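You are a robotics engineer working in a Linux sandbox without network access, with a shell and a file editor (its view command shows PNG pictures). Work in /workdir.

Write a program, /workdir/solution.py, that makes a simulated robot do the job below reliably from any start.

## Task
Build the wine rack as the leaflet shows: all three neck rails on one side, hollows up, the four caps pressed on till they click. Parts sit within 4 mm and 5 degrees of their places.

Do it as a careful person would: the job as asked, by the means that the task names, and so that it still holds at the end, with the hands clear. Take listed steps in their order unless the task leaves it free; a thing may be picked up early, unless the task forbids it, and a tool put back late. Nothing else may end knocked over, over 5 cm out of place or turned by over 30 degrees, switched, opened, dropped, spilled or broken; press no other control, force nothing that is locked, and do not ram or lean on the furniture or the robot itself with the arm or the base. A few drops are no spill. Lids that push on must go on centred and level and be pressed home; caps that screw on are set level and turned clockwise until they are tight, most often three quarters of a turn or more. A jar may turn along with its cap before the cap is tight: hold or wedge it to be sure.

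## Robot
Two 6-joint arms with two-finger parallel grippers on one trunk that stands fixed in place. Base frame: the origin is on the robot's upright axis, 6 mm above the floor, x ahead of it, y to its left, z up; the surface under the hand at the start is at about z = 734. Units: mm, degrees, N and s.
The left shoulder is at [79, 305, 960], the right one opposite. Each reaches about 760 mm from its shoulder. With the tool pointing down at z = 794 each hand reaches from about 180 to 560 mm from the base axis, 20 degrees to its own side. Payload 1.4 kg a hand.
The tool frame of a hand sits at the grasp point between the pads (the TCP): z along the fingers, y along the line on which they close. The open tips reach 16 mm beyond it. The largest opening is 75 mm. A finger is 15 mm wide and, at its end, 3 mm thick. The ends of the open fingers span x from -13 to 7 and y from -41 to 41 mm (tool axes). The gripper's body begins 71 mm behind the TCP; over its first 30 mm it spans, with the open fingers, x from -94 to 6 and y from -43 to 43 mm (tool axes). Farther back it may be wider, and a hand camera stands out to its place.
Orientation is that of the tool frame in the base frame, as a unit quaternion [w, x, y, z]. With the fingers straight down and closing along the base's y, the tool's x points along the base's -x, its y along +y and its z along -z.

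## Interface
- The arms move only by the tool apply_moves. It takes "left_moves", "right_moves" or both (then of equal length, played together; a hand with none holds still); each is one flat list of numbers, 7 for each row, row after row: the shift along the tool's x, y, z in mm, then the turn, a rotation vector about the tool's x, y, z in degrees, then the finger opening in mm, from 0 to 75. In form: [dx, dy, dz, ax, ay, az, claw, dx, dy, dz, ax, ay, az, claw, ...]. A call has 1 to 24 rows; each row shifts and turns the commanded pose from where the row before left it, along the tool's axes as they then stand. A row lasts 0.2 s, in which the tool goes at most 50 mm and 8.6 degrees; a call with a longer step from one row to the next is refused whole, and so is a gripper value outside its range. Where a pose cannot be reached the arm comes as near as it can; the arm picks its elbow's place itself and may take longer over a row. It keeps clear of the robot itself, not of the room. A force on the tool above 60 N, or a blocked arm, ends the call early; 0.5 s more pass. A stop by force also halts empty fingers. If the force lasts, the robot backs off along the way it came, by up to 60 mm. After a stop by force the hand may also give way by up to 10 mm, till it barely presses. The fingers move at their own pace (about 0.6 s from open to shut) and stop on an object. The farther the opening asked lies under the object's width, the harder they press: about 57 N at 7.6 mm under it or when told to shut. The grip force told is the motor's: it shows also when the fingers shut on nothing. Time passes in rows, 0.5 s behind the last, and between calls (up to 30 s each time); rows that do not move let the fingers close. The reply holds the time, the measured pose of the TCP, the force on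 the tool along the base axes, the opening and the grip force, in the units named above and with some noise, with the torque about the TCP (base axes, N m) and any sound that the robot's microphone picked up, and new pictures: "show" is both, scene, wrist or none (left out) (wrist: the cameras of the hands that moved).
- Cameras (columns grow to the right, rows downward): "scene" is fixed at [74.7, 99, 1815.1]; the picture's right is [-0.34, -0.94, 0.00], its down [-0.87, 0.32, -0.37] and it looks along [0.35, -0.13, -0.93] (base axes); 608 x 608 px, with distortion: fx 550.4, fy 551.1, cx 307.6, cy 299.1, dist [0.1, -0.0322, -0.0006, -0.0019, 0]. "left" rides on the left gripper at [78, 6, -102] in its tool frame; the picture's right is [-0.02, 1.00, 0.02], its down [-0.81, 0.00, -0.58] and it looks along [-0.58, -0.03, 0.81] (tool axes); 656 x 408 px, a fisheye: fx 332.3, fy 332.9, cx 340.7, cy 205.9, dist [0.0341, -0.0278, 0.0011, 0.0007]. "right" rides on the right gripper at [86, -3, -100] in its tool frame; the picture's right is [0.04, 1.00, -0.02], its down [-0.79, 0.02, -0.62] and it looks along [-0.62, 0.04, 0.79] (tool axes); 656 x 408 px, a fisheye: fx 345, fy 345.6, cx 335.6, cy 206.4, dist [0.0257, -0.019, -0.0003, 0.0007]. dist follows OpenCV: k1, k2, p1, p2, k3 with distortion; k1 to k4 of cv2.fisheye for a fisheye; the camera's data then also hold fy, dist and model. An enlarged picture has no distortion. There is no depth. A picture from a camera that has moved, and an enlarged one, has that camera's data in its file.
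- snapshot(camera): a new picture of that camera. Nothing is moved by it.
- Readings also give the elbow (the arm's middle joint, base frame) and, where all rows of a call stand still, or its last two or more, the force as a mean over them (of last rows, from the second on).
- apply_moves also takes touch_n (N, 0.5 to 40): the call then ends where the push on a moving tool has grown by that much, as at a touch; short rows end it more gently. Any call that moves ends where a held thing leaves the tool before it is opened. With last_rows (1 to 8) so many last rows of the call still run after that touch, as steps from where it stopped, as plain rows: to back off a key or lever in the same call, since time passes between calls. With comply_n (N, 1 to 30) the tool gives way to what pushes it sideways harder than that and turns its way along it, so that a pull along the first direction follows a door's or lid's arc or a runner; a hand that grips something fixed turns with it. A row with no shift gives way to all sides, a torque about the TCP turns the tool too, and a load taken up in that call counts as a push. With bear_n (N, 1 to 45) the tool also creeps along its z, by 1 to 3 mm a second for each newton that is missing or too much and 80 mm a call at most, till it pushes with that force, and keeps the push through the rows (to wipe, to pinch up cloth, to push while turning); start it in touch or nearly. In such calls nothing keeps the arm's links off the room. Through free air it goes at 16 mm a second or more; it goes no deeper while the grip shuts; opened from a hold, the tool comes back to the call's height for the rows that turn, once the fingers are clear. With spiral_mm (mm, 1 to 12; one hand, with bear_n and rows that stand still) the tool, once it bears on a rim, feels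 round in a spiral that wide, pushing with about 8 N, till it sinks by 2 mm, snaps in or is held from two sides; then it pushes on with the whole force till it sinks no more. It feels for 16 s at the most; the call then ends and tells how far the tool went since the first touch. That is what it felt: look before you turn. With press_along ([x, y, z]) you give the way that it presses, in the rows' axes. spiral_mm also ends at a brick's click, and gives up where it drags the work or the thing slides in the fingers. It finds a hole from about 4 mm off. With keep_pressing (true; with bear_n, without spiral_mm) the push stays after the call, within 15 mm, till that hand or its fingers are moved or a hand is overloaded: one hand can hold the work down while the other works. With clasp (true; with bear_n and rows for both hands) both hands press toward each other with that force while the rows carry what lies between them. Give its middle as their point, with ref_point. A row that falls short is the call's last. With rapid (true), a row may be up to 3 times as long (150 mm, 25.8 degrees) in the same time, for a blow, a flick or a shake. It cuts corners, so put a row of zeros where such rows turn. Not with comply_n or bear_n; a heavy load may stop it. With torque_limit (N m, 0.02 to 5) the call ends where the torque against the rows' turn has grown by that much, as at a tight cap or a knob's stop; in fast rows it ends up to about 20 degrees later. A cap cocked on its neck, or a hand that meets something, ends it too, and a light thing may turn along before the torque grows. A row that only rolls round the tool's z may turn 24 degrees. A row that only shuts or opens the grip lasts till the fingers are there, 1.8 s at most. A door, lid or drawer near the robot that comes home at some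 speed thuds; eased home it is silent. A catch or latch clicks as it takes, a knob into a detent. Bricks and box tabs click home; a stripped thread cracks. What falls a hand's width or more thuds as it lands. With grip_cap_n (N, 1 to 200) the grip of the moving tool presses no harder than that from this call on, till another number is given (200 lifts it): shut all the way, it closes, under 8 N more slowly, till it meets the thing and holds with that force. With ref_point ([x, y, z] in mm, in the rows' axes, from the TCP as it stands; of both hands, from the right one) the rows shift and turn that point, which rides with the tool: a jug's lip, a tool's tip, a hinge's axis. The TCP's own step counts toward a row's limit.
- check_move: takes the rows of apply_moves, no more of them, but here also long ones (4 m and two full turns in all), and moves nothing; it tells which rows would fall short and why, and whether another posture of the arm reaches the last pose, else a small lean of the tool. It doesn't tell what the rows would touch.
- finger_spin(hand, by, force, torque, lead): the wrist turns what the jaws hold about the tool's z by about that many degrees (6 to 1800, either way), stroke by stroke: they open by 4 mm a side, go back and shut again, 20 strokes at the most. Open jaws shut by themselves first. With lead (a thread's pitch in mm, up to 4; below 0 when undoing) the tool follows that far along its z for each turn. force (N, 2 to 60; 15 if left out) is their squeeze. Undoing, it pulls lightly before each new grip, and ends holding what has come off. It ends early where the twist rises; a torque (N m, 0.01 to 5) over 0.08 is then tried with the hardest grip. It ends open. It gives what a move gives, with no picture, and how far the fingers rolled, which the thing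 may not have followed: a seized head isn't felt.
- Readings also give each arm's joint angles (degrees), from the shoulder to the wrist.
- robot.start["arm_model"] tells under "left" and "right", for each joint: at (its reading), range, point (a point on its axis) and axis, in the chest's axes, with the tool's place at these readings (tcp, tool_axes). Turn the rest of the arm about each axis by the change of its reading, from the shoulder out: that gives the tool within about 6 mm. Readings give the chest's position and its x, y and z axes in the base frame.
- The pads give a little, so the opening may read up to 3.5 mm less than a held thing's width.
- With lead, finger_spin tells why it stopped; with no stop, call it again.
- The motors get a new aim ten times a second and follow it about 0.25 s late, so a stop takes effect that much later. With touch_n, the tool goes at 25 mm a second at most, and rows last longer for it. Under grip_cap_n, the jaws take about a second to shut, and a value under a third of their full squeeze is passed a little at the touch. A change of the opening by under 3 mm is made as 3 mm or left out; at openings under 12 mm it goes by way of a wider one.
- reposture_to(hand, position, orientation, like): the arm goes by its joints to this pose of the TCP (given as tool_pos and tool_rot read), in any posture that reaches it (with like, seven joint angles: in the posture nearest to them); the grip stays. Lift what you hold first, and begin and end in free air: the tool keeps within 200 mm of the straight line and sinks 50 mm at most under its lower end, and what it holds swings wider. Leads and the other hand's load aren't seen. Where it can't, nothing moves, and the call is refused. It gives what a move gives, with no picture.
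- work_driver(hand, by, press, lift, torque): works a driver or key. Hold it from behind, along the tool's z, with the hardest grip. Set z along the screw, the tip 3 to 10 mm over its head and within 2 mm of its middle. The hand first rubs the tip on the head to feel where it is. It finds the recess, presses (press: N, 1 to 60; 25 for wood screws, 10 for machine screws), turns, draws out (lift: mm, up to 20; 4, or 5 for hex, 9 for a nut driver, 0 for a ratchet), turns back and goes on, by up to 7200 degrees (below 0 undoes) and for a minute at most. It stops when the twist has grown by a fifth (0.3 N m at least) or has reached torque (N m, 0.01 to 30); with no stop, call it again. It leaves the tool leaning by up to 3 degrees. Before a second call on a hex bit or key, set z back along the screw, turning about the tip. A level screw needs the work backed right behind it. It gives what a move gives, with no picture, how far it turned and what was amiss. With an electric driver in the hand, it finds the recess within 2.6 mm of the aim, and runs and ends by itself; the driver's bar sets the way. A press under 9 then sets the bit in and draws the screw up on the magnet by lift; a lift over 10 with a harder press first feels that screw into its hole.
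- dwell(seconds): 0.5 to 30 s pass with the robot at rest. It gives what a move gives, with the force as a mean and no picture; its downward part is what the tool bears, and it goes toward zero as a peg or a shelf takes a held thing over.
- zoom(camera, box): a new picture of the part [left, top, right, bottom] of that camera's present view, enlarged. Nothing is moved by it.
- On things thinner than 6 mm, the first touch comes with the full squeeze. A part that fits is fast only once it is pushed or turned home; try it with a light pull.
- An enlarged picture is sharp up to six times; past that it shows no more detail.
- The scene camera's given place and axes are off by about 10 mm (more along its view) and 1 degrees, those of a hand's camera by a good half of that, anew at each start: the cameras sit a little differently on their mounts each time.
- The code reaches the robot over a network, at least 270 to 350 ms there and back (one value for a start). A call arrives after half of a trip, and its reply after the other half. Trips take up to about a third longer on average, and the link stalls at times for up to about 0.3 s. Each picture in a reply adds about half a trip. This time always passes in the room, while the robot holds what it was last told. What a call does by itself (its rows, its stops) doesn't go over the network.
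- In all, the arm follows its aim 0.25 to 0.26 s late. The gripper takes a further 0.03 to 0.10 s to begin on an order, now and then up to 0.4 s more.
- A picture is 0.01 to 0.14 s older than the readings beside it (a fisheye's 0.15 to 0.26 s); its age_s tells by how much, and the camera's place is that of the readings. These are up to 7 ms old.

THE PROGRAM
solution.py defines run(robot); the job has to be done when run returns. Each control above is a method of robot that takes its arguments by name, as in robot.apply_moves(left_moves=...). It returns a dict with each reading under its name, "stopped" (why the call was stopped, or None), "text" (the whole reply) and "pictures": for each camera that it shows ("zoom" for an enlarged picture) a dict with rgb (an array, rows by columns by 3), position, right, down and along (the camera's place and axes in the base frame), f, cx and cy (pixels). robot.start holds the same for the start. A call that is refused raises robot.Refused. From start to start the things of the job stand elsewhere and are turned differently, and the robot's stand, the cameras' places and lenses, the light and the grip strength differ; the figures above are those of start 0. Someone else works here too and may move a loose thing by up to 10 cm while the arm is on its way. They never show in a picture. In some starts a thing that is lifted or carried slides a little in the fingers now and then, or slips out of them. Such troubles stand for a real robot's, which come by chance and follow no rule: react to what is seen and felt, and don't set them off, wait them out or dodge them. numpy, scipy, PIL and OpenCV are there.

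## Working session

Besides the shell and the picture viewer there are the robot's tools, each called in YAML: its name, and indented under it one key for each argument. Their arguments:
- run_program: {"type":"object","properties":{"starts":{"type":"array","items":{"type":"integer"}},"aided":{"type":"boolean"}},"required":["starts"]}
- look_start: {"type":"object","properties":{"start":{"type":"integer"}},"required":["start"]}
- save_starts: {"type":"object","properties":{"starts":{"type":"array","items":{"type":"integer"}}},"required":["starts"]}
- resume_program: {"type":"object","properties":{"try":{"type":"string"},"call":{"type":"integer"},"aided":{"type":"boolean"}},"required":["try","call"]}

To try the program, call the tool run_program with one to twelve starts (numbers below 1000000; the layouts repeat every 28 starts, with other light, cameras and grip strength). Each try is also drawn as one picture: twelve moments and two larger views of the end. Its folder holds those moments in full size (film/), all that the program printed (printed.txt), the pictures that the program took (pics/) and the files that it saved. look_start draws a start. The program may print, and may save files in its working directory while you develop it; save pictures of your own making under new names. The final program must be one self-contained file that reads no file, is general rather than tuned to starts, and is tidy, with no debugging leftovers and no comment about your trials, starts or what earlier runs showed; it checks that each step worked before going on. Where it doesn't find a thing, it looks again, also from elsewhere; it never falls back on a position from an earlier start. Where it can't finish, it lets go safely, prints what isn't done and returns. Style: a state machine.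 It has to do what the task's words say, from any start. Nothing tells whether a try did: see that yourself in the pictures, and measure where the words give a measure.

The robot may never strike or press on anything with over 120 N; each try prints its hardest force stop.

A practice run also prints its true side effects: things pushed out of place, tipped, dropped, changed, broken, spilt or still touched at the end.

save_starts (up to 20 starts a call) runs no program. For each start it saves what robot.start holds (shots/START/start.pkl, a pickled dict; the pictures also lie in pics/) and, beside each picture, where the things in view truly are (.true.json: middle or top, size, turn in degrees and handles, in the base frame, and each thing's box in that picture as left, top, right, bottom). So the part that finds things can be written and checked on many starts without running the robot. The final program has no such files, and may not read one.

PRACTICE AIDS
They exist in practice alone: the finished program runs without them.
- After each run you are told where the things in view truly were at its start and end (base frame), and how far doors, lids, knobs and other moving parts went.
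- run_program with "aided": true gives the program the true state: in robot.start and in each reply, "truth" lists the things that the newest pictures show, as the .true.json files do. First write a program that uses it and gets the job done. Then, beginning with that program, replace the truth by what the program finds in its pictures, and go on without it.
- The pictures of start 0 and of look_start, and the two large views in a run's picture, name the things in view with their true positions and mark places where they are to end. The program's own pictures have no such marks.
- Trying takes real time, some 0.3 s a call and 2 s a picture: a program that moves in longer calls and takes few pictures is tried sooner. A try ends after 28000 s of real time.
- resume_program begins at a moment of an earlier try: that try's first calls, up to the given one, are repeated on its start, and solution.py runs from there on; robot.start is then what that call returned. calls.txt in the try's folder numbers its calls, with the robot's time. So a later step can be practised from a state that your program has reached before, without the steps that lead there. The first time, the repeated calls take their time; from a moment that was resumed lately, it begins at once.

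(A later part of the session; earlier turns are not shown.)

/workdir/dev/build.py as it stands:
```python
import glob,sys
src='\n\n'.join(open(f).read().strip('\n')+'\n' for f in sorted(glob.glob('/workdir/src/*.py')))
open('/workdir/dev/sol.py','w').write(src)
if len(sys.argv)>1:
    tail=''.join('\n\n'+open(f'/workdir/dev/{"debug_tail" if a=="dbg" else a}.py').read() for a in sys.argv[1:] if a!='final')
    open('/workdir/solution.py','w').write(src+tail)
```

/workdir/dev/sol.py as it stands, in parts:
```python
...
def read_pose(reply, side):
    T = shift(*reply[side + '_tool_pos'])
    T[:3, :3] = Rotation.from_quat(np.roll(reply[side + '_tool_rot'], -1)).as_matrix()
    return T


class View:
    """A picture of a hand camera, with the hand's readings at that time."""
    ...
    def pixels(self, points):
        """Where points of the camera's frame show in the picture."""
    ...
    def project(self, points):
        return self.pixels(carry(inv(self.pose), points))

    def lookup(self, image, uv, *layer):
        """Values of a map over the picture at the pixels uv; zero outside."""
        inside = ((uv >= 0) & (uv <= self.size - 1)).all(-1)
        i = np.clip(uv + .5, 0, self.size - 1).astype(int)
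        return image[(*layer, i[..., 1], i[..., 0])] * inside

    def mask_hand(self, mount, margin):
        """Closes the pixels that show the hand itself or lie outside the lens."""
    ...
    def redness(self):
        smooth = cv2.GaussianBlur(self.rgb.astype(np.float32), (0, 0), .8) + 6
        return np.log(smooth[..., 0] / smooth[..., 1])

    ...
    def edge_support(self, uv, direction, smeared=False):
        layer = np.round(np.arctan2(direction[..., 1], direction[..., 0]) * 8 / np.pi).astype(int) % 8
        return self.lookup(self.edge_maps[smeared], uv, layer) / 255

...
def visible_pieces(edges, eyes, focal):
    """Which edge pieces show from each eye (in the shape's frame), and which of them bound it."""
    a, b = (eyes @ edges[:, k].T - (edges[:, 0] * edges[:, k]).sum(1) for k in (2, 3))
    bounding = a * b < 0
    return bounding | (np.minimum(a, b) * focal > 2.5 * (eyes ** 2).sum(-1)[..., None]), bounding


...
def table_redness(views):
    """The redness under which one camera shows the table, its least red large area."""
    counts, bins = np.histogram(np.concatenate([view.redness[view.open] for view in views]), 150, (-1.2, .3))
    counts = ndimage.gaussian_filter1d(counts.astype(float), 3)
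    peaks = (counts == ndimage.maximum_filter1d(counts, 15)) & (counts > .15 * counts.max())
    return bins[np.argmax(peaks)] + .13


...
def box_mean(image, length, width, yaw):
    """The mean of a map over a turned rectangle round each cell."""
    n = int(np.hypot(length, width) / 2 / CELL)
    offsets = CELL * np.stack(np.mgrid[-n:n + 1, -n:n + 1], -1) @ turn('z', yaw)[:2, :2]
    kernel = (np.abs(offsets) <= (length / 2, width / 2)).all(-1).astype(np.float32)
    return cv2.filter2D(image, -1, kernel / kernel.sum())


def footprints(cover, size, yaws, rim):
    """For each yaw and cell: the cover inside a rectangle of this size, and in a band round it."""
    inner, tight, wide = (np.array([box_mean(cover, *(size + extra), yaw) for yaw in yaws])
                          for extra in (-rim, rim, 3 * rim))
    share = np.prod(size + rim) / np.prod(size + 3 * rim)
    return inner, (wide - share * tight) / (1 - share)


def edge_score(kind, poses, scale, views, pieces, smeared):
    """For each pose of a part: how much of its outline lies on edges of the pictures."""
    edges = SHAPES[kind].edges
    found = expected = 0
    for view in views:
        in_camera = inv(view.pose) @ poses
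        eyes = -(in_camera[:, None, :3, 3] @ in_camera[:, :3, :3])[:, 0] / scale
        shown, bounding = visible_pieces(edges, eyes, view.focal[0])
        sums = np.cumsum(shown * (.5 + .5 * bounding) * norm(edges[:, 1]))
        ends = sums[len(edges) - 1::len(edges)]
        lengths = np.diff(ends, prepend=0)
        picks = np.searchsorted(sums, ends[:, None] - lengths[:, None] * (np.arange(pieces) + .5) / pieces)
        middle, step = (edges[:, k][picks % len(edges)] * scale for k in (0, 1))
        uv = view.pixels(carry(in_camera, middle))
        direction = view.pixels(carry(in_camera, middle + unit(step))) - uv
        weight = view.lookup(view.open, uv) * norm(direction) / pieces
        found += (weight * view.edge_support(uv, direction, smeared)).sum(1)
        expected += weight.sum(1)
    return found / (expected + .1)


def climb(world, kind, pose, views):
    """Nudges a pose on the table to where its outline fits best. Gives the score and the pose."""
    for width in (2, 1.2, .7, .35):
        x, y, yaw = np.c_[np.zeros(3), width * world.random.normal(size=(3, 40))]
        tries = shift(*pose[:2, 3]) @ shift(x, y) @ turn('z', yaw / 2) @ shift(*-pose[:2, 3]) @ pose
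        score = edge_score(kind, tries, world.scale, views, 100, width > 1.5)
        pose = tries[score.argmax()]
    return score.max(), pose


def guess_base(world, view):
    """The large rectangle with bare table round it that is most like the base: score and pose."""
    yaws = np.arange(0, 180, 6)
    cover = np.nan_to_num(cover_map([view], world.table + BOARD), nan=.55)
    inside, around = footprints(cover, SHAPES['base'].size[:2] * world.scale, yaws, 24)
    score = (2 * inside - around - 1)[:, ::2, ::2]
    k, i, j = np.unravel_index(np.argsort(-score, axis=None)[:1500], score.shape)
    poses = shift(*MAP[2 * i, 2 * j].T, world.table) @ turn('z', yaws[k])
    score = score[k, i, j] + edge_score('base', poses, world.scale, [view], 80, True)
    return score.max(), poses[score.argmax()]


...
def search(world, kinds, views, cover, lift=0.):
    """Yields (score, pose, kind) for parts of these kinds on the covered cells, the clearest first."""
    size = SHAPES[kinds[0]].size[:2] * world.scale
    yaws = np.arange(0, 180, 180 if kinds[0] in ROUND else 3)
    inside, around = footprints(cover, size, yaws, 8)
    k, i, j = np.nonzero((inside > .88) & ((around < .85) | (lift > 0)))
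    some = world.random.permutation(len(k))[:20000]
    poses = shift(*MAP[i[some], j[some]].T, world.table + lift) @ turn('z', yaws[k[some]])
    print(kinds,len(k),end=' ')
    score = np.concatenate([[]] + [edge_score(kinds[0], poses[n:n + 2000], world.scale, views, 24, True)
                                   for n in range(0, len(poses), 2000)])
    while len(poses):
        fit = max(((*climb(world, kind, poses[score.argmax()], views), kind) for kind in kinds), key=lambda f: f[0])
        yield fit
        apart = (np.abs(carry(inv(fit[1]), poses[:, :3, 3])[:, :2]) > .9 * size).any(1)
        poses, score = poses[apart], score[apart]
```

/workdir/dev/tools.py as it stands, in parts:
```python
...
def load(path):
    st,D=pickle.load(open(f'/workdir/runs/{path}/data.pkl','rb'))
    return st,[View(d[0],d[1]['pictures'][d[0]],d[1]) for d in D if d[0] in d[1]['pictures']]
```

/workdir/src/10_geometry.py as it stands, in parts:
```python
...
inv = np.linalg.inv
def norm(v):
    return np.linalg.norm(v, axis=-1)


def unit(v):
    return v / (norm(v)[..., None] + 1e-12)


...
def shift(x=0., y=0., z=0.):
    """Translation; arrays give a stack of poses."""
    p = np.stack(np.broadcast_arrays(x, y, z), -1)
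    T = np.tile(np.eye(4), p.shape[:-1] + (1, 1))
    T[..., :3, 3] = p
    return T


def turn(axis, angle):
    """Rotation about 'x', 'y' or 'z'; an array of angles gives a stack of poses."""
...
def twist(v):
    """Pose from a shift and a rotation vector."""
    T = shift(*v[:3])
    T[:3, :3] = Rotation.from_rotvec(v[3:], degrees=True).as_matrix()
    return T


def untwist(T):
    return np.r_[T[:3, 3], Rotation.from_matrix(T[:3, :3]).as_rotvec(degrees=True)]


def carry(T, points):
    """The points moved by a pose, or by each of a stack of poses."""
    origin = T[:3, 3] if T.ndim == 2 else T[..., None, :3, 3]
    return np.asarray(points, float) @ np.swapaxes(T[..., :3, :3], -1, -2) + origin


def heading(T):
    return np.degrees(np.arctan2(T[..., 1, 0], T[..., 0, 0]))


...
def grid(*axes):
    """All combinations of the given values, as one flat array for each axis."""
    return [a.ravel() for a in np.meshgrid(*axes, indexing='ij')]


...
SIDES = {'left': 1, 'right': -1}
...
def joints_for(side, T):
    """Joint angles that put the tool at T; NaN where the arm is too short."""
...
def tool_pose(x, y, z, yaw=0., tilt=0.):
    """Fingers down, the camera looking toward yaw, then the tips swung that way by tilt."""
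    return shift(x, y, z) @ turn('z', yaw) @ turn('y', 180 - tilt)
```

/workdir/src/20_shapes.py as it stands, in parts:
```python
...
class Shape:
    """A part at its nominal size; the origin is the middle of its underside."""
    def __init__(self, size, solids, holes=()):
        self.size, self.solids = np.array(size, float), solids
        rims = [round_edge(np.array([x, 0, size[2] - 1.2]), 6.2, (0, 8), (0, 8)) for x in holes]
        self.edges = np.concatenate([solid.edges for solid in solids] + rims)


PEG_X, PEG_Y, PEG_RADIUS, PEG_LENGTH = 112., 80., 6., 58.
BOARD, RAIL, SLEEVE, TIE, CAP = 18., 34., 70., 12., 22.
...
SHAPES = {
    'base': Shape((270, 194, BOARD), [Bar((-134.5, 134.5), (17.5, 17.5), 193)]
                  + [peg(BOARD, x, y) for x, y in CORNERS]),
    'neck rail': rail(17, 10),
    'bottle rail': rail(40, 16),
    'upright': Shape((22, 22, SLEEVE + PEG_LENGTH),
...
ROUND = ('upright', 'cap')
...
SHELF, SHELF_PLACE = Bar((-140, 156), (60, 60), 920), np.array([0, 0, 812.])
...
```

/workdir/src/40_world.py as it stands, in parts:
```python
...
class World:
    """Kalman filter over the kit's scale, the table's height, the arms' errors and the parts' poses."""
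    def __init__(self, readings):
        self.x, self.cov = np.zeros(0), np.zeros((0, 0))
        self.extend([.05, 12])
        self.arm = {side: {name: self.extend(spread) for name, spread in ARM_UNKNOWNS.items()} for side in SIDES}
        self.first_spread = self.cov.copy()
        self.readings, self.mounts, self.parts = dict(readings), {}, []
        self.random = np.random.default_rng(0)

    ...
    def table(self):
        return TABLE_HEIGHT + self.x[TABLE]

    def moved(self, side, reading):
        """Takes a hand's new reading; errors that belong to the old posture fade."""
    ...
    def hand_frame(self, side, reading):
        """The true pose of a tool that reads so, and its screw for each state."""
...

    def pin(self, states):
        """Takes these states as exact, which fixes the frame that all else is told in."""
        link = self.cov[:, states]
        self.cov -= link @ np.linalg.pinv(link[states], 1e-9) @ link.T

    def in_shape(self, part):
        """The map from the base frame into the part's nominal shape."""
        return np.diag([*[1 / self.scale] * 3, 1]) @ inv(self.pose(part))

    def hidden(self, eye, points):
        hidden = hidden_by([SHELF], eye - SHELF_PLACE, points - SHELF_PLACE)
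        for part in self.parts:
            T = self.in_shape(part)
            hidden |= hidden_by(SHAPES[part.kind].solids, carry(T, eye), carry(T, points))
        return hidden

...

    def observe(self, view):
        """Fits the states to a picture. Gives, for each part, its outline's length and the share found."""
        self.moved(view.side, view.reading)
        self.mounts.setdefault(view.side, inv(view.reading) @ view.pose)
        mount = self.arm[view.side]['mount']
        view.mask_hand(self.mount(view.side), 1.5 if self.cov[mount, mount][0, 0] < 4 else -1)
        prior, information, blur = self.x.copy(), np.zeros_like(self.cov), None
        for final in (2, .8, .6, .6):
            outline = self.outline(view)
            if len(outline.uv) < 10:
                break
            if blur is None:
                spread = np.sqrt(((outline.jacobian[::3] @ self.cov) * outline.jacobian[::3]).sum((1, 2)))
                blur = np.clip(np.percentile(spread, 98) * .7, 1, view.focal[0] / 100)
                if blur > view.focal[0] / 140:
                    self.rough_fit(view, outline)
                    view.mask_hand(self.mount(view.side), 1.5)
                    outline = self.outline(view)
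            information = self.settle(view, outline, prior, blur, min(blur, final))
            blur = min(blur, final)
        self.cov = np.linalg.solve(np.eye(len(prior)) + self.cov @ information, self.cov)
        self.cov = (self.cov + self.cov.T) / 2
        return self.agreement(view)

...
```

View /workdir/v/a.png

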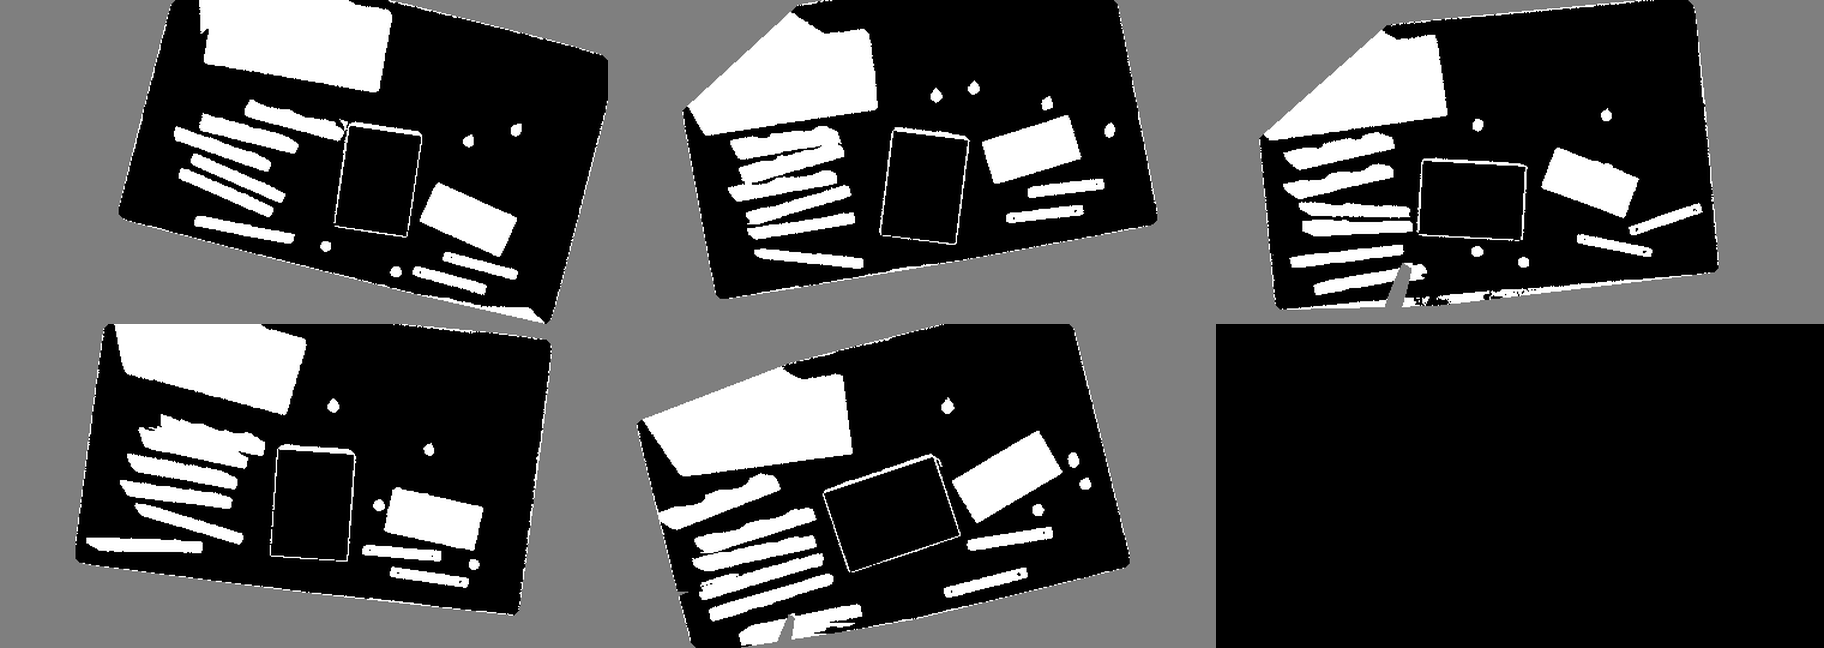

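```bash
cd /workdir && df -h . | tail -1 && du -sh runs/008_start0 && ls runs/008_start0 runs/008_start0/pics | head -30 && head -5 runs/008_start0/calls.txt | cut -c1-200 && cd dev && python - <<'E'
import pickle
st,D=pickle.load(open('/workdir/runs/006_start16/data.pkl','rb'))
for d in D[26:34]: print(repr(d[1]['text'])[:900]);print()
print(D[30][1].keys())
E
ls /workdir/runs/006_start16/pics | head -20 | tr '\n' ' '
```

```text
/dev/vda        252G  2.6G   79G   4% /
23M	runs/008_start0
runs/008_start0:
calls.txt
data.pkl
film
film.png
pics
printed.txt
solution.py

runs/008_start0/pics:
000_left.json
000_left.png
000_right.json
000_right.png
000_scene.json
000_scene.png
003_left.json
003_left.png
004_left.json
004_left.png
006_left.json
006_left.png
007_left.json
007_left.png
009_left.json
009_left.png
010_left.json
010_left.png
012_left.json
012_left.png
1 1.1 s apply_moves
2 2.3 s apply_moves
3 4.1 s apply_moves
4 7.2 s apply_moves
5 10.4 s apply_moves
'2.57 times; it has an f, cx and cy of its own'

'2.03 times; it has an f, cx and cy of its own'

"clock: 35.0\nleft_tool_pos: [309.1, 470.9, 830.0]\nleft_tool_rot: [-0.001, 0.674, 0.738, -0.002]\nleft_force: [0.6, 1.0, 0.5]\nleft_mean force: [1.9, 0.76, 0.19]\nleft_wrist_torque: [-0.01, 0.06, 0.01]\nleft_finger_gap: 44.9\nleft_grip_force: 0.1\nleft_joint angles: [-26.7, 12.9, 0.0, 126.5, 40.8, 90.0, -111.4]\nleft_elbow: [131.2, 334.9, 1217.1]\nright_tool_pos: [276.1, -438.3, 980.4]\nright_tool_rot: [0.0, 0.001, 1.0, -0.005]\nright_force: [0.7, -0.9, 0.1]\nright_mean force: [0.63, -0.64, 0.57]\nright_wrist_torque: [0.0, -0.01, 0.02]\nright_finger_gap: 74.9\nright_grip_force: 0.0\nright_joint angles: [-27.7, 4.6, 0.0, 99.6, 75.5, 90.6, -27.5]\nright_elbow: [96.8, -318.9, 1222.8]\nleft joints allow a turn about the tool's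 z of: [0.0, -240.0]\nchest position: [-0.1, 0.1, 960.1]\nchest axes: [[1.0, 0.0, 0.0], [0.0, 1.0, 0.0], [0.0, 0.0, 1.0]]"

"clock: 37.4\nleft_tool_pos: [306.6, 471.8, 776.3]\nleft_tool_rot: [0.0, 0.675, 0.738, 0.0]\nleft_force: [0.1, 0.0, 1.5]\nleft_mean force: [-0.37, -0.45, 1.53]\nleft_wrist_torque: [0.02, 0.01, 0.02]\nleft_finger_gap: 44.9\nleft_grip_force: 0.0\nleft_joint angles: [-27.0, 21.1, 0.0, 131.4, 27.5, 90.0, -111.9]\nleft_elbow: [163.1, 352.0, 1206.2]\nright_tool_pos: [276.1, -438.3, 980.4]\nright_tool_rot: [0.0, 0.001, 1.0, -0.005]\nright_force: [0.7, 0.0, 0.7]\nright_mean force: [0.67, -0.57, 0.21]\nright_wrist_torque: [0.0, -0.02, 0.05]\nright_finger_gap: 74.9\nright_grip_force: 0.1\nright_joint angles: [-27.7, 4.6, 0.0, 99.6, 75.5, 90.6, -27.5]\nright_elbow: [96.8, -318.9, 1222.8]\nleft joints allow a turn about the tool's z of: [0.0, -240.0]\nchest position: [-0.1, 0.1, 960.1]\nchest axes: [[1.0, 0.0, 0.0], [0.0, 1.0, 0.0], [0.0, 0.0, 1.0]]"

"clock: 39.4\nleft_tool_pos: [307.3, 471.3, 776.2]\nleft_tool_rot: [0.0, 0.676, 0.737, 0.001]\nleft_force: [1.1, 0.4, 3.4]\nleft_mean force: [0.79, 0.91, 2.68]\nleft_wrist_torque: [-0.18, -0.04, -0.03]\nleft_finger_gap: 21.4\nleft_grip_force: 59.8\nleft_joint angles: [-26.9, 21.1, 0.0, 131.5, 27.2, 90.0, -111.9]\nleft_elbow: [163.1, 352.0, 1206.2]\nright_tool_pos: [276.0, -438.3, 980.4]\nright_tool_rot: [0.0, 0.001, 1.0, -0.005]\nright_force: [0.4, -0.7, -0.1]\nright_mean force: [0.66, -0.37, 0.06]\nright_wrist_torque: [0.05, 0.0, 0.02]\nright_finger_gap: 74.9\nright_grip_force: 0.1\nright_joint angles: [-27.7, 4.6, 0.0, 99.6, 75.5, 90.6, -27.5]\nright_elbow: [96.8, -318.9, 1222.8]\nleft joints allow a turn about the tool's z of: [0.0, -240.0]\nchest position: [-0.1, -0.0, 960.1]\nchest axes: [[1.0, 0.0, 0.0], [0.0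, 1.0, 0.0001], [0.0, -0.0001, 1.0]]"

"clock: 41.5\nleft_tool_pos: [307.8, 470.0, 899.3]\nleft_tool_rot: [-0.001, 0.674, 0.738, -0.001]\nleft_force: [0.2, 0.5, -2.5]\nleft_mean force: [1.0, 0.38, -2.11]\nleft_wrist_torque: [0.02, -0.03, 0.01]\nleft_finger_gap: 21.4\nleft_grip_force: 59.8\nleft_joint angles: [-26.6, 5.3, 0.0, 117.7, 57.2, 90.0, -111.4]\nleft_elbow: [100.0, 320.1, 1223.0]\nright_tool_pos: [276.1, -438.3, 980.4]\nright_tool_rot: [0.0, 0.001, 1.0, -0.005]\nright_force: [0.1, -0.4, 0.4]\nright_mean force: [0.14, -0.26, 0.43]\nright_wrist_torque: [0.01, 0.01, 0.02]\nright_finger_gap: 74.9\nright_grip_force: 0.1\nright_joint angles: [-27.7, 4.6, 0.0, 99.6, 75.5, 90.6, -27.5]\nright_elbow: [96.8, -318.9, 1222.8]\nleft joints allow a turn about the tool's z of: [0.0, -240.0]\nchest position: [-0.1, 0.1, 960.1]\nchest axes: [[1.0, 0.0, 0.0], [0.0, 1.0, 0.0], [0.0, 0.0, 1.0]]"

"clock: 45.3\nleft_tool_pos: [378.7, 150.2, 999.2]\nleft_tool_rot: [0.524, 0.439, 0.63, -0.368]\nleft_force: [1.0, 0.3, -2.0]\nleft_mean force: [1.83, 0.38, -2.03]\nleft_wrist_torque: [-0.02, 0.0, 0.04]\nleft_finger_gap: 21.4\nleft_grip_force: 59.4\nleft_joint angles: [0.8, -9.9, 0.0, 140.5, -13.3, 23.2, -25.2]\nleft_elbow: [35.0, 300.0, 1220.0]\nright_tool_pos: [276.0, -438.3, 980.4]\nright_tool_rot: [0.0, 0.001, 1.0, -0.005]\nright_force: [0.8, -0.4, 0.2]\nright_mean force: [0.33, -0.59, 0.69]\nright_wrist_torque: [0.01, 0.03, 0.0]\nright_finger_gap: 74.9\nright_grip_force: 0.1\nright_joint angles: [-27.7, 4.6, 0.0, 99.6, 75.5, 90.6, -27.5]\nright_elbow: [96.8, -318.9, 1222.8]\nleft joints allow a turn about the tool's z of: [90.0, -150.0]\nchest position: [-0.1, 0.1, 960.1]\nchest axes: [[1.0, 0.0, 0.0], [0.0, 1.0, 0.0], [0.0, 0.0, 1.0]]"

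"clock: 49.5\nleft_tool_pos: [378.7, 150.0, 999.1]\nleft_tool_rot: [0.524, 0.439, 0.63, -0.368]\nleft_force: [0.0, 0.6, -0.6]\nleft_mean force: [0.98, 0.44, -0.97]\nleft_wrist_torque: [0.01, 0.04, 0.02]\nleft_finger_gap: 21.4\nleft_grip_force: 59.9\nleft_joint angles: [0.8, -9.9, 0.0, 140.5, -13.3, 23.2, -25.2]\nleft_elbow: [35.0, 300.0, 1220.0]\nright_tool_pos: [401.7, -20.2, 989.3]\nright_tool_rot: [0.299, -0.641, 0.642, 0.297]\nright_force: [-2.4, -0.5, -1.1]\nright_mean force: [-3.86, -1.07, -1.3]\nright_wrist_torque: [0.01, 0.01, -0.04]\nright_finger_gap: 74.9\nright_grip_force: 0.1\nright_joint angles: [27.9, 17.3, 0.0, 90.4, 43.2, 47.6, -50.4]\nright_elbow: [147.0, -254.0, 1212.0]\nright joints allow a turn about the tool's z of: [170.0, -60.0]\nchest position: [-0.1, 0.1, 960.1]\nchest axes: [[1.0, 0.0, 0.0], [0.0, 1.0, 0.0], [0.0, 0.0, 1.0]]"

dict_keys(['stopped', 'text', 'clock', 'left_tool_pos', 'left_tool_rot', 'left_force', 'left_mean force', 'left_wrist_torque', 'left_finger_gap', 'left_grip_force', 'left_joint angles', 'left_elbow', 'right_tool_pos', 'right_tool_rot', 'right_force', 'right_mean force', 'right_wrist_torque', 'right_finger_gap', 'right_grip_force', 'right_joint angles', 'right_elbow', "left joints allow a turn about the tool's z of", 'chest position', 'chest axes', 'truth', 'pictures'])
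000_left.json 000_left.png 000_right.json 000_right.png 000_scene.json 000_scene.png 001_left.json 001_left.png 002_left.json 002_left.png 003_zoom.json 003_zoom.png 004_left.json 004_left.png 006_zoom.json 006_zoom.png 007_left.json 007_left.png 008_zoom.json 008_zoom.png 
```

```bash
cd /workdir && cat > src/50_find.py <<'E'
# ---------------------------------------------------------------- finding the parts

CELL = 3.
MAP = np.stack(np.meshgrid(np.arange(60, 1020, CELL), np.arange(-690, 900, CELL), indexing='ij'), -1)
ON_TABLE = np.array([1, 1, 0, 0, 0, .5])    # how a thing that lies on the table can be off
HOLDER_HEIGHT = 8.                          # of the plate that the uprights come on


def table_redness(views):
    """The redness under which one camera shows the table, its least red large area."""
    counts, bins = np.histogram(np.concatenate([view.redness[view.open] for view in views]), 150, (-1.2, .3))
    counts = ndimage.gaussian_filter1d(counts.astype(float), 3)
    peaks = (counts == ndimage.maximum_filter1d(counts, 15)) & (counts > .15 * counts.max())
    return bins[np.argmax(peaks)] + .13


def cover_map(world, views, height):
    """For each cell: 0 where bare table shows, 1 where only unknown things do, NaN where nothing does."""
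    points = np.dstack([MAP, np.full(MAP.shape[:2], world.table + height)]).astype(np.float32)
    shown = [view.lookup(view.open * (1 + view.bare.astype(np.uint8)), view.project(points)) for view in views]
    cover = np.where(np.max(shown, 0) == 2, 0, np.nan).astype(np.float32)
    cover[MAP[..., 0] < SHELF.high[0] + 20] = np.nan
    for value, code in ((0, 2), (1, 1)):
        for view, codes in zip(views, shown):
            ask = np.isnan(cover) & (codes == code)
            ask[ask] = ~world.hidden(view.pose[:3, 3], points[ask])
            cover[ask] = value
    return cover


def on_map(values, points):
    i = np.clip((points[..., :2] - MAP[0, 0]) / CELL + .5, 0, np.array(values.shape) - 1).astype(int)
    return values[i[..., 0], i[..., 1]]


def distance_to(cells):
    """Signed distance of each cell from a region of the map."""
    outer, inner = (cv2.distanceTransform(c.astype(np.uint8), cv2.DIST_L2, 5) for c in (~cells, cells))
    return CELL * np.clip(outer - inner, -1e3, 1e3)


def box_mean(image, length, width, yaw):
    """The mean of a map over a turned rectangle round each cell."""
    n = int(np.hypot(length, width) / 2 / CELL)
    offsets = CELL * np.stack(np.mgrid[-n:n + 1, -n:n + 1], -1) @ turn('z', yaw)[:2, :2]
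    kernel = (np.abs(offsets) <= (length / 2, width / 2)).all(-1).astype(np.float32)
    return cv2.filter2D(image, -1, kernel / kernel.sum())


def footprints(cover, size, yaws, rim):
    """For each yaw and cell: the cover inside a rectangle of this size, and in a band round it."""
    inner, tight, wide = (np.array([box_mean(cover, *(size + extra), yaw) for yaw in yaws])
                          for extra in (-rim, rim, 3 * rim))
    share = float(np.prod(size + rim) / np.prod(size + 3 * rim))
    return inner, (wide - share * tight) / (1 - share)


def edge_score(kind, poses, scale, views, pieces, smeared):
    """For each pose of a part: how much of its outline lies on edges of the pictures."""
    edges = SHAPES[kind].edges
    found = expected = 0
    for view in views:
        in_camera = inv(view.pose) @ poses
        eyes = -(in_camera[:, None, :3, 3] @ in_camera[:, :3, :3])[:, 0] / scale
        shown, bounding = visible_pieces(edges, eyes, view.focal[0])
        sums = np.cumsum(shown * (.5 + .5 * bounding) * norm(edges[:, 1]))
        ends = sums[len(edges) - 1::len(edges)]
        lengths = np.diff(ends, prepend=0)
        picks = np.searchsorted(sums, ends[:, None] - lengths[:, None] * (np.arange(pieces) + .5) / pieces)
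        middle, step = (edges[:, k][picks % len(edges)] * scale for k in (0, 1))
        uv = view.pixels(carry(in_camera, middle))
        direction = view.pixels(carry(in_camera, middle + unit(step))) - uv
        weight = view.lookup(view.open, uv) * norm(direction) / pieces
        found += (weight * view.edge_support(uv, direction, smeared)).sum(1)
        expected += weight.sum(1)
    return found / (expected + .1)


def climb(world, kind, pose, views):
    """Nudges a pose on the table to where its outline fits best. Gives the score and the pose."""
    for width in (5, 2, 1.2, .7, .35):
        x, y, yaw = np.c_[np.zeros(3), width * world.random.normal(size=(3, 40))]
        if width > 2 and kind not in ROUND:
            (x, y), yaw = 2 * x * pose[:2, :1], 0
        tries = shift(*pose[:2, 3]) @ shift(x, y) @ turn('z', yaw / 2) @ shift(*-pose[:2, 3]) @ pose
        score = edge_score(kind, tries, world.scale, views, 100, width > 1.5)
        pose = tries[score.argmax()]
    return score.max(), pose


def guess_base(world, view):
    """The large rectangle with bare table round it that is most like the base: score and pose."""
    yaws = np.arange(0, 180, 6)
    cover = np.nan_to_num(cover_map(world, [view], BOARD), nan=.55)
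    inside, around = footprints(cover, SHAPES['base'].size[:2] * world.scale, yaws, 24)
    score = (2 * inside - around - 1)[:, ::2, ::2]
    k, i, j = np.unravel_index(np.argsort(-score, axis=None)[:1500], score.shape)
    poses = shift(*MAP[2 * i, 2 * j].T, world.table) @ turn('z', yaws[k])
    score = score[k, i, j] + edge_score('base', poses, world.scale, [view], 80, True)
    return score.max(), poses[score.argmax()]


def search(world, kinds, views, cover, lift=0.):
    """Yields (score, pose, kind) for parts of these kinds on the covered cells, the clearest first."""
    size = SHAPES[kinds[0]].size[:2] * world.scale
    yaws = np.arange(0, 180, 180 if kinds[0] in ROUND else 3)
    inside, around = footprints(np.nan_to_num(cover, nan=.8), size, yaws, 8)
    k, i, j = np.nonzero((inside > .88) & ((around < .85) | (lift > 0)))
    some = np.argsort(around[k, i, j] + world.random.random(len(k)))[:20000]
    poses = shift(*MAP[i[some], j[some]].T, world.table + lift) @ turn('z', yaws[k[some]])
    poses = poses[world.distance(poses[:, :3, 3] + 10 * Z, world.parts) > 7]
    score = np.concatenate([[]] + [edge_score(kinds[0], poses[n:n + 2000], world.scale, views, 24, True)
                                   for n in range(0, len(poses), 2000)])
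    while len(poses):
        best = score.argmax()
        fit = max(((*climb(world, kind, poses[best], views), kind) for kind in kinds), key=lambda f: f[0])
        yield fit
        apart = (np.abs(carry(inv(fit[1]), poses[:, :3, 3])[:, :2]) > .9 * size).any(1)
        apart[best] = False
        poses, score = poses[apart], score[apart]


class Room:
    """Distance maps of what is not a part: the table's rim, the uprights' holder, and tall things."""

    def __init__(self, cover, uprights):
        regions, _ = ndimage.label(distance_to(cover == 0) < -8)
        sizes = np.bincount(regions.ravel())
        bare = MAP[(regions > 0) & (sizes[regions] > .05 * sizes[1:].max())]
        corners = cv2.boxPoints(cv2.minAreaRect(bare.astype(np.float32)))
        middles = (corners + np.roll(corners, 1, 0)) / 2
        normals = unit(middles - corners.mean(0))
        beyond = MAP @ normals.T - (middles * normals).sum(1) - 8
        self.rim = -beyond.max(-1)
        large = distance_to(distance_to((cover == 1) & (self.rim > 0)) < -33) < 38
        cells = np.zeros(cover.shape, bool)
        for place in uprights:
            cells |= norm(MAP - place[:2]) < 75
        self.holder = distance_to(ndimage.binary_opening(cells & (cover != 0) & (self.rim > 0), np.ones((15, 15))))
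        self.tall = np.minimum(distance_to(large & (cover != 0) & ~cells), 30 - beyond[..., normals[:, 1].argmax()])
E
python - <<'E'
p='/workdir/src/40_world.py';s=open(p).read()
s=s.replace("        self.first_spread = self.cov.copy()\n","")
i=s.index('    def pin(');j=s.index('    def in_shape')
s=s[:i]+s[j:]
s=s.replace('''    def hidden(self''','''    def distance(self, points, parts, limit=100.):
        """How far the points are from the nearest of these parts, up to a limit."""
        distance = np.full(points.shape[:-1], limit)
        for part in parts:
            shape, pose = SHAPES[part.kind], self.pose(part)
            box = carry(pose, shape.box * self.scale)
            near = ((points > box.min(0) - limit) & (points < box.max(0) + limit)).all(-1)
            local = carry(inv(pose), points[near]) / self.scale
            distance[near] = np.min([distance[near]] + [s.distance(local) * self.scale for s in shape.solids], 0)
        return distance

    def hidden(self''')
s=s.replace('''    def observe(self, view):
        """Fits the states to a picture. Gives, for each part, its outline's length and the share found."""
        self.moved(view.side, view.reading)
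        self.mounts.setdefault(view.side, inv(view.reading) @ view.pose)
        mount = self.arm[view.side]['mount']
        view.mask_hand(self.mount(view.side), 1.5 if self.cov[mount, mount][0, 0] < 4 else -1)
''','''    def prepare(self, view):
        """Tells a view where it was taken, and which pixels show the hand and the bare table."""
        view.pose = self.hand_frame(view.side, view.reading)[0] @ self.mount(view.side)
        view.mask_hand(self.mount(view.side), 1.5)
        view.bare = ndimage.binary_erosion(view.redness < self.table_redness[view.side])

    def observe(self, view):
        """Fits the states to a picture. Gives, for each part, its outline's length and the share found."""
        self.moved(view.side, view.reading)
''')
s=s.replace("""                    view.mask_hand(self.mount(view.side), 1.5)
                    outline""","                    outline")
s=s.replace("self.readings, self.mounts, self.parts = dict(readings), {}, []","self.readings, self.mounts, self.table_redness, self.parts = dict(readings), {}, {}, []")
open(p,'w').write(s)
p='/workdir/src/20_shapes.py';s=open(p).read()
s=s.replace("""        rims = [""","""        self.box = np.transpose(grid((-.5, .5), (-.5, .5), (0, 1))) * size
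        rims = [""").replace("Shape((270, 194, BOARD),","Shape((270, 194, BOARD + PEG_LENGTH),")
open(p,'w').write(s)
E
cat > src/70_arms.py <<'E'
# ---------------------------------------------------------------- driving the arms

class Trouble(Exception):
    """A step did not go as planned."""


class Arms:
    """Sends rows to the robot, and keeps track of what each hand was told and what it reads."""

    def __init__(self, robot, world):
        self.robot, self.world, self.reply = robot, world, robot.start
        self.command = dict(world.readings)
        self.opening = {side: 75. for side in SIDES}

    def gap(self, side):
        return self.reply[side + '_finger_gap']

    def force(self, side):
        return np.array(self.reply.get(side + '_mean force', self.reply[side + '_force']))

    def send(self, paths, rest=2, show='none', **options):
        """Leads the command of each given hand through its poses, one to a row. Tells why it stopped."""
        rows = {}
        for side, poses in paths.items():
            poses = [self.command[side], *poses]
            steps = [untwist(inv(a) @ b) for a, b in zip(poses, poses[1:])] + [np.zeros(6)] * rest
            rows[side] = np.c_[steps, np.full(len(steps), self.opening[side])]
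            self.command[side] = poses[-1]
        chunks = np.array_split(np.arange(len(steps)), -(-len(steps) // 24))
        for chunk in chunks:
            self.reply = self.robot.apply_moves(
                **{side + '_moves': rows[side][chunk].ravel().tolist() for side in rows},
                show=show if chunk is chunks[-1] else 'none', **options)
            for side in SIDES:
                self.world.moved(side, read_pose(self.reply, side))
            why = self.reply['stopped'] or ('out of reach' in self.reply['text'] and 'a pose was out of reach')
            if why:
                self.command.update({side: self.world.readings[side] for side in paths})
                return why
        return None

    def line(self, side, goal, step=40):
        """The rows' poses on the straight way from the present command to a goal."""
        return between(self.command[side], goal, step)

    def view(self, side):
        """What the hand's camera shows now."""
        pictures = self.reply['pictures'] if side in self.reply['pictures'] else \
            self.robot.snapshot(camera=side)['pictures']
        return View(side, pictures.pop(side), self.reply)
E
cat >> src/10_geometry.py <<'E'
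E
python - <<'E'
p='/workdir/src/10_geometry.py';s=open(p).read()
s=s.replace('''def heading(T)''','''def between(a, b, step):
    """Poses on the straight way from a (left out) to b, at most step mm or step / 5 degrees apart."""
    motion = untwist(inv(a) @ b)
    n = int(max(norm(motion[:3]), 5 * norm(motion[3:])) / step) + 1
    return [a @ twist(motion * (i + 1) / n) for i in range(n)]


def heading(T)''')
open(p,'w').write(s)
E
cat > src/80_job.py <<'E'
# ---------------------------------------------------------------- the job

# Hand poses for the first look round, for the left hand: x, y, z, yaw, tilt.
SURVEY = [(260, 330, 985, 0, 0), (250, 360, 985, 60, 0), (350, 350, 980, 70, 0), (400, 340, 970, 0, 3),
          (420, 150, 980, -25, 12), (280, 130, 985, -20, 0), (340, 150, 980, -90, 0), (300, 340, 980, -80, 0)]
PARKED = {side: tool_pose(110, 445 * sign, 1000, 70 * sign) for side, sign in SIDES.items()}


def run(robot):
    import pickle
    world = World({side: read_pose(robot.start, side) for side in SIDES})
    arms = Arms(robot, world)
    D = []
    def go(side, pose, **kw):
        why = arms.send({side: arms.line(side, pose)}, **kw)
        print(side, why, untwist(inv(pose) @ world.readings[side]).round(1), joints_for(side, pose).round())
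    go('right', PARKED['right'])
    for side, sign in SIDES.items():
        for pose in SURVEY:
            go(side, tool_pose(*pose * np.array([1, sign, 1, sign, 1])), show='wrist')
            D.append((side, arms.reply, ''))
        go(side, tool_pose(260, 330 * sign, 985))
        go(side, PARKED[side])
    pickle.dump((robot.start, D), open('data.pkl', 'wb'))
    print('\n' * 3000)
E
python dev/build.py final
```

```text
(no output)
```

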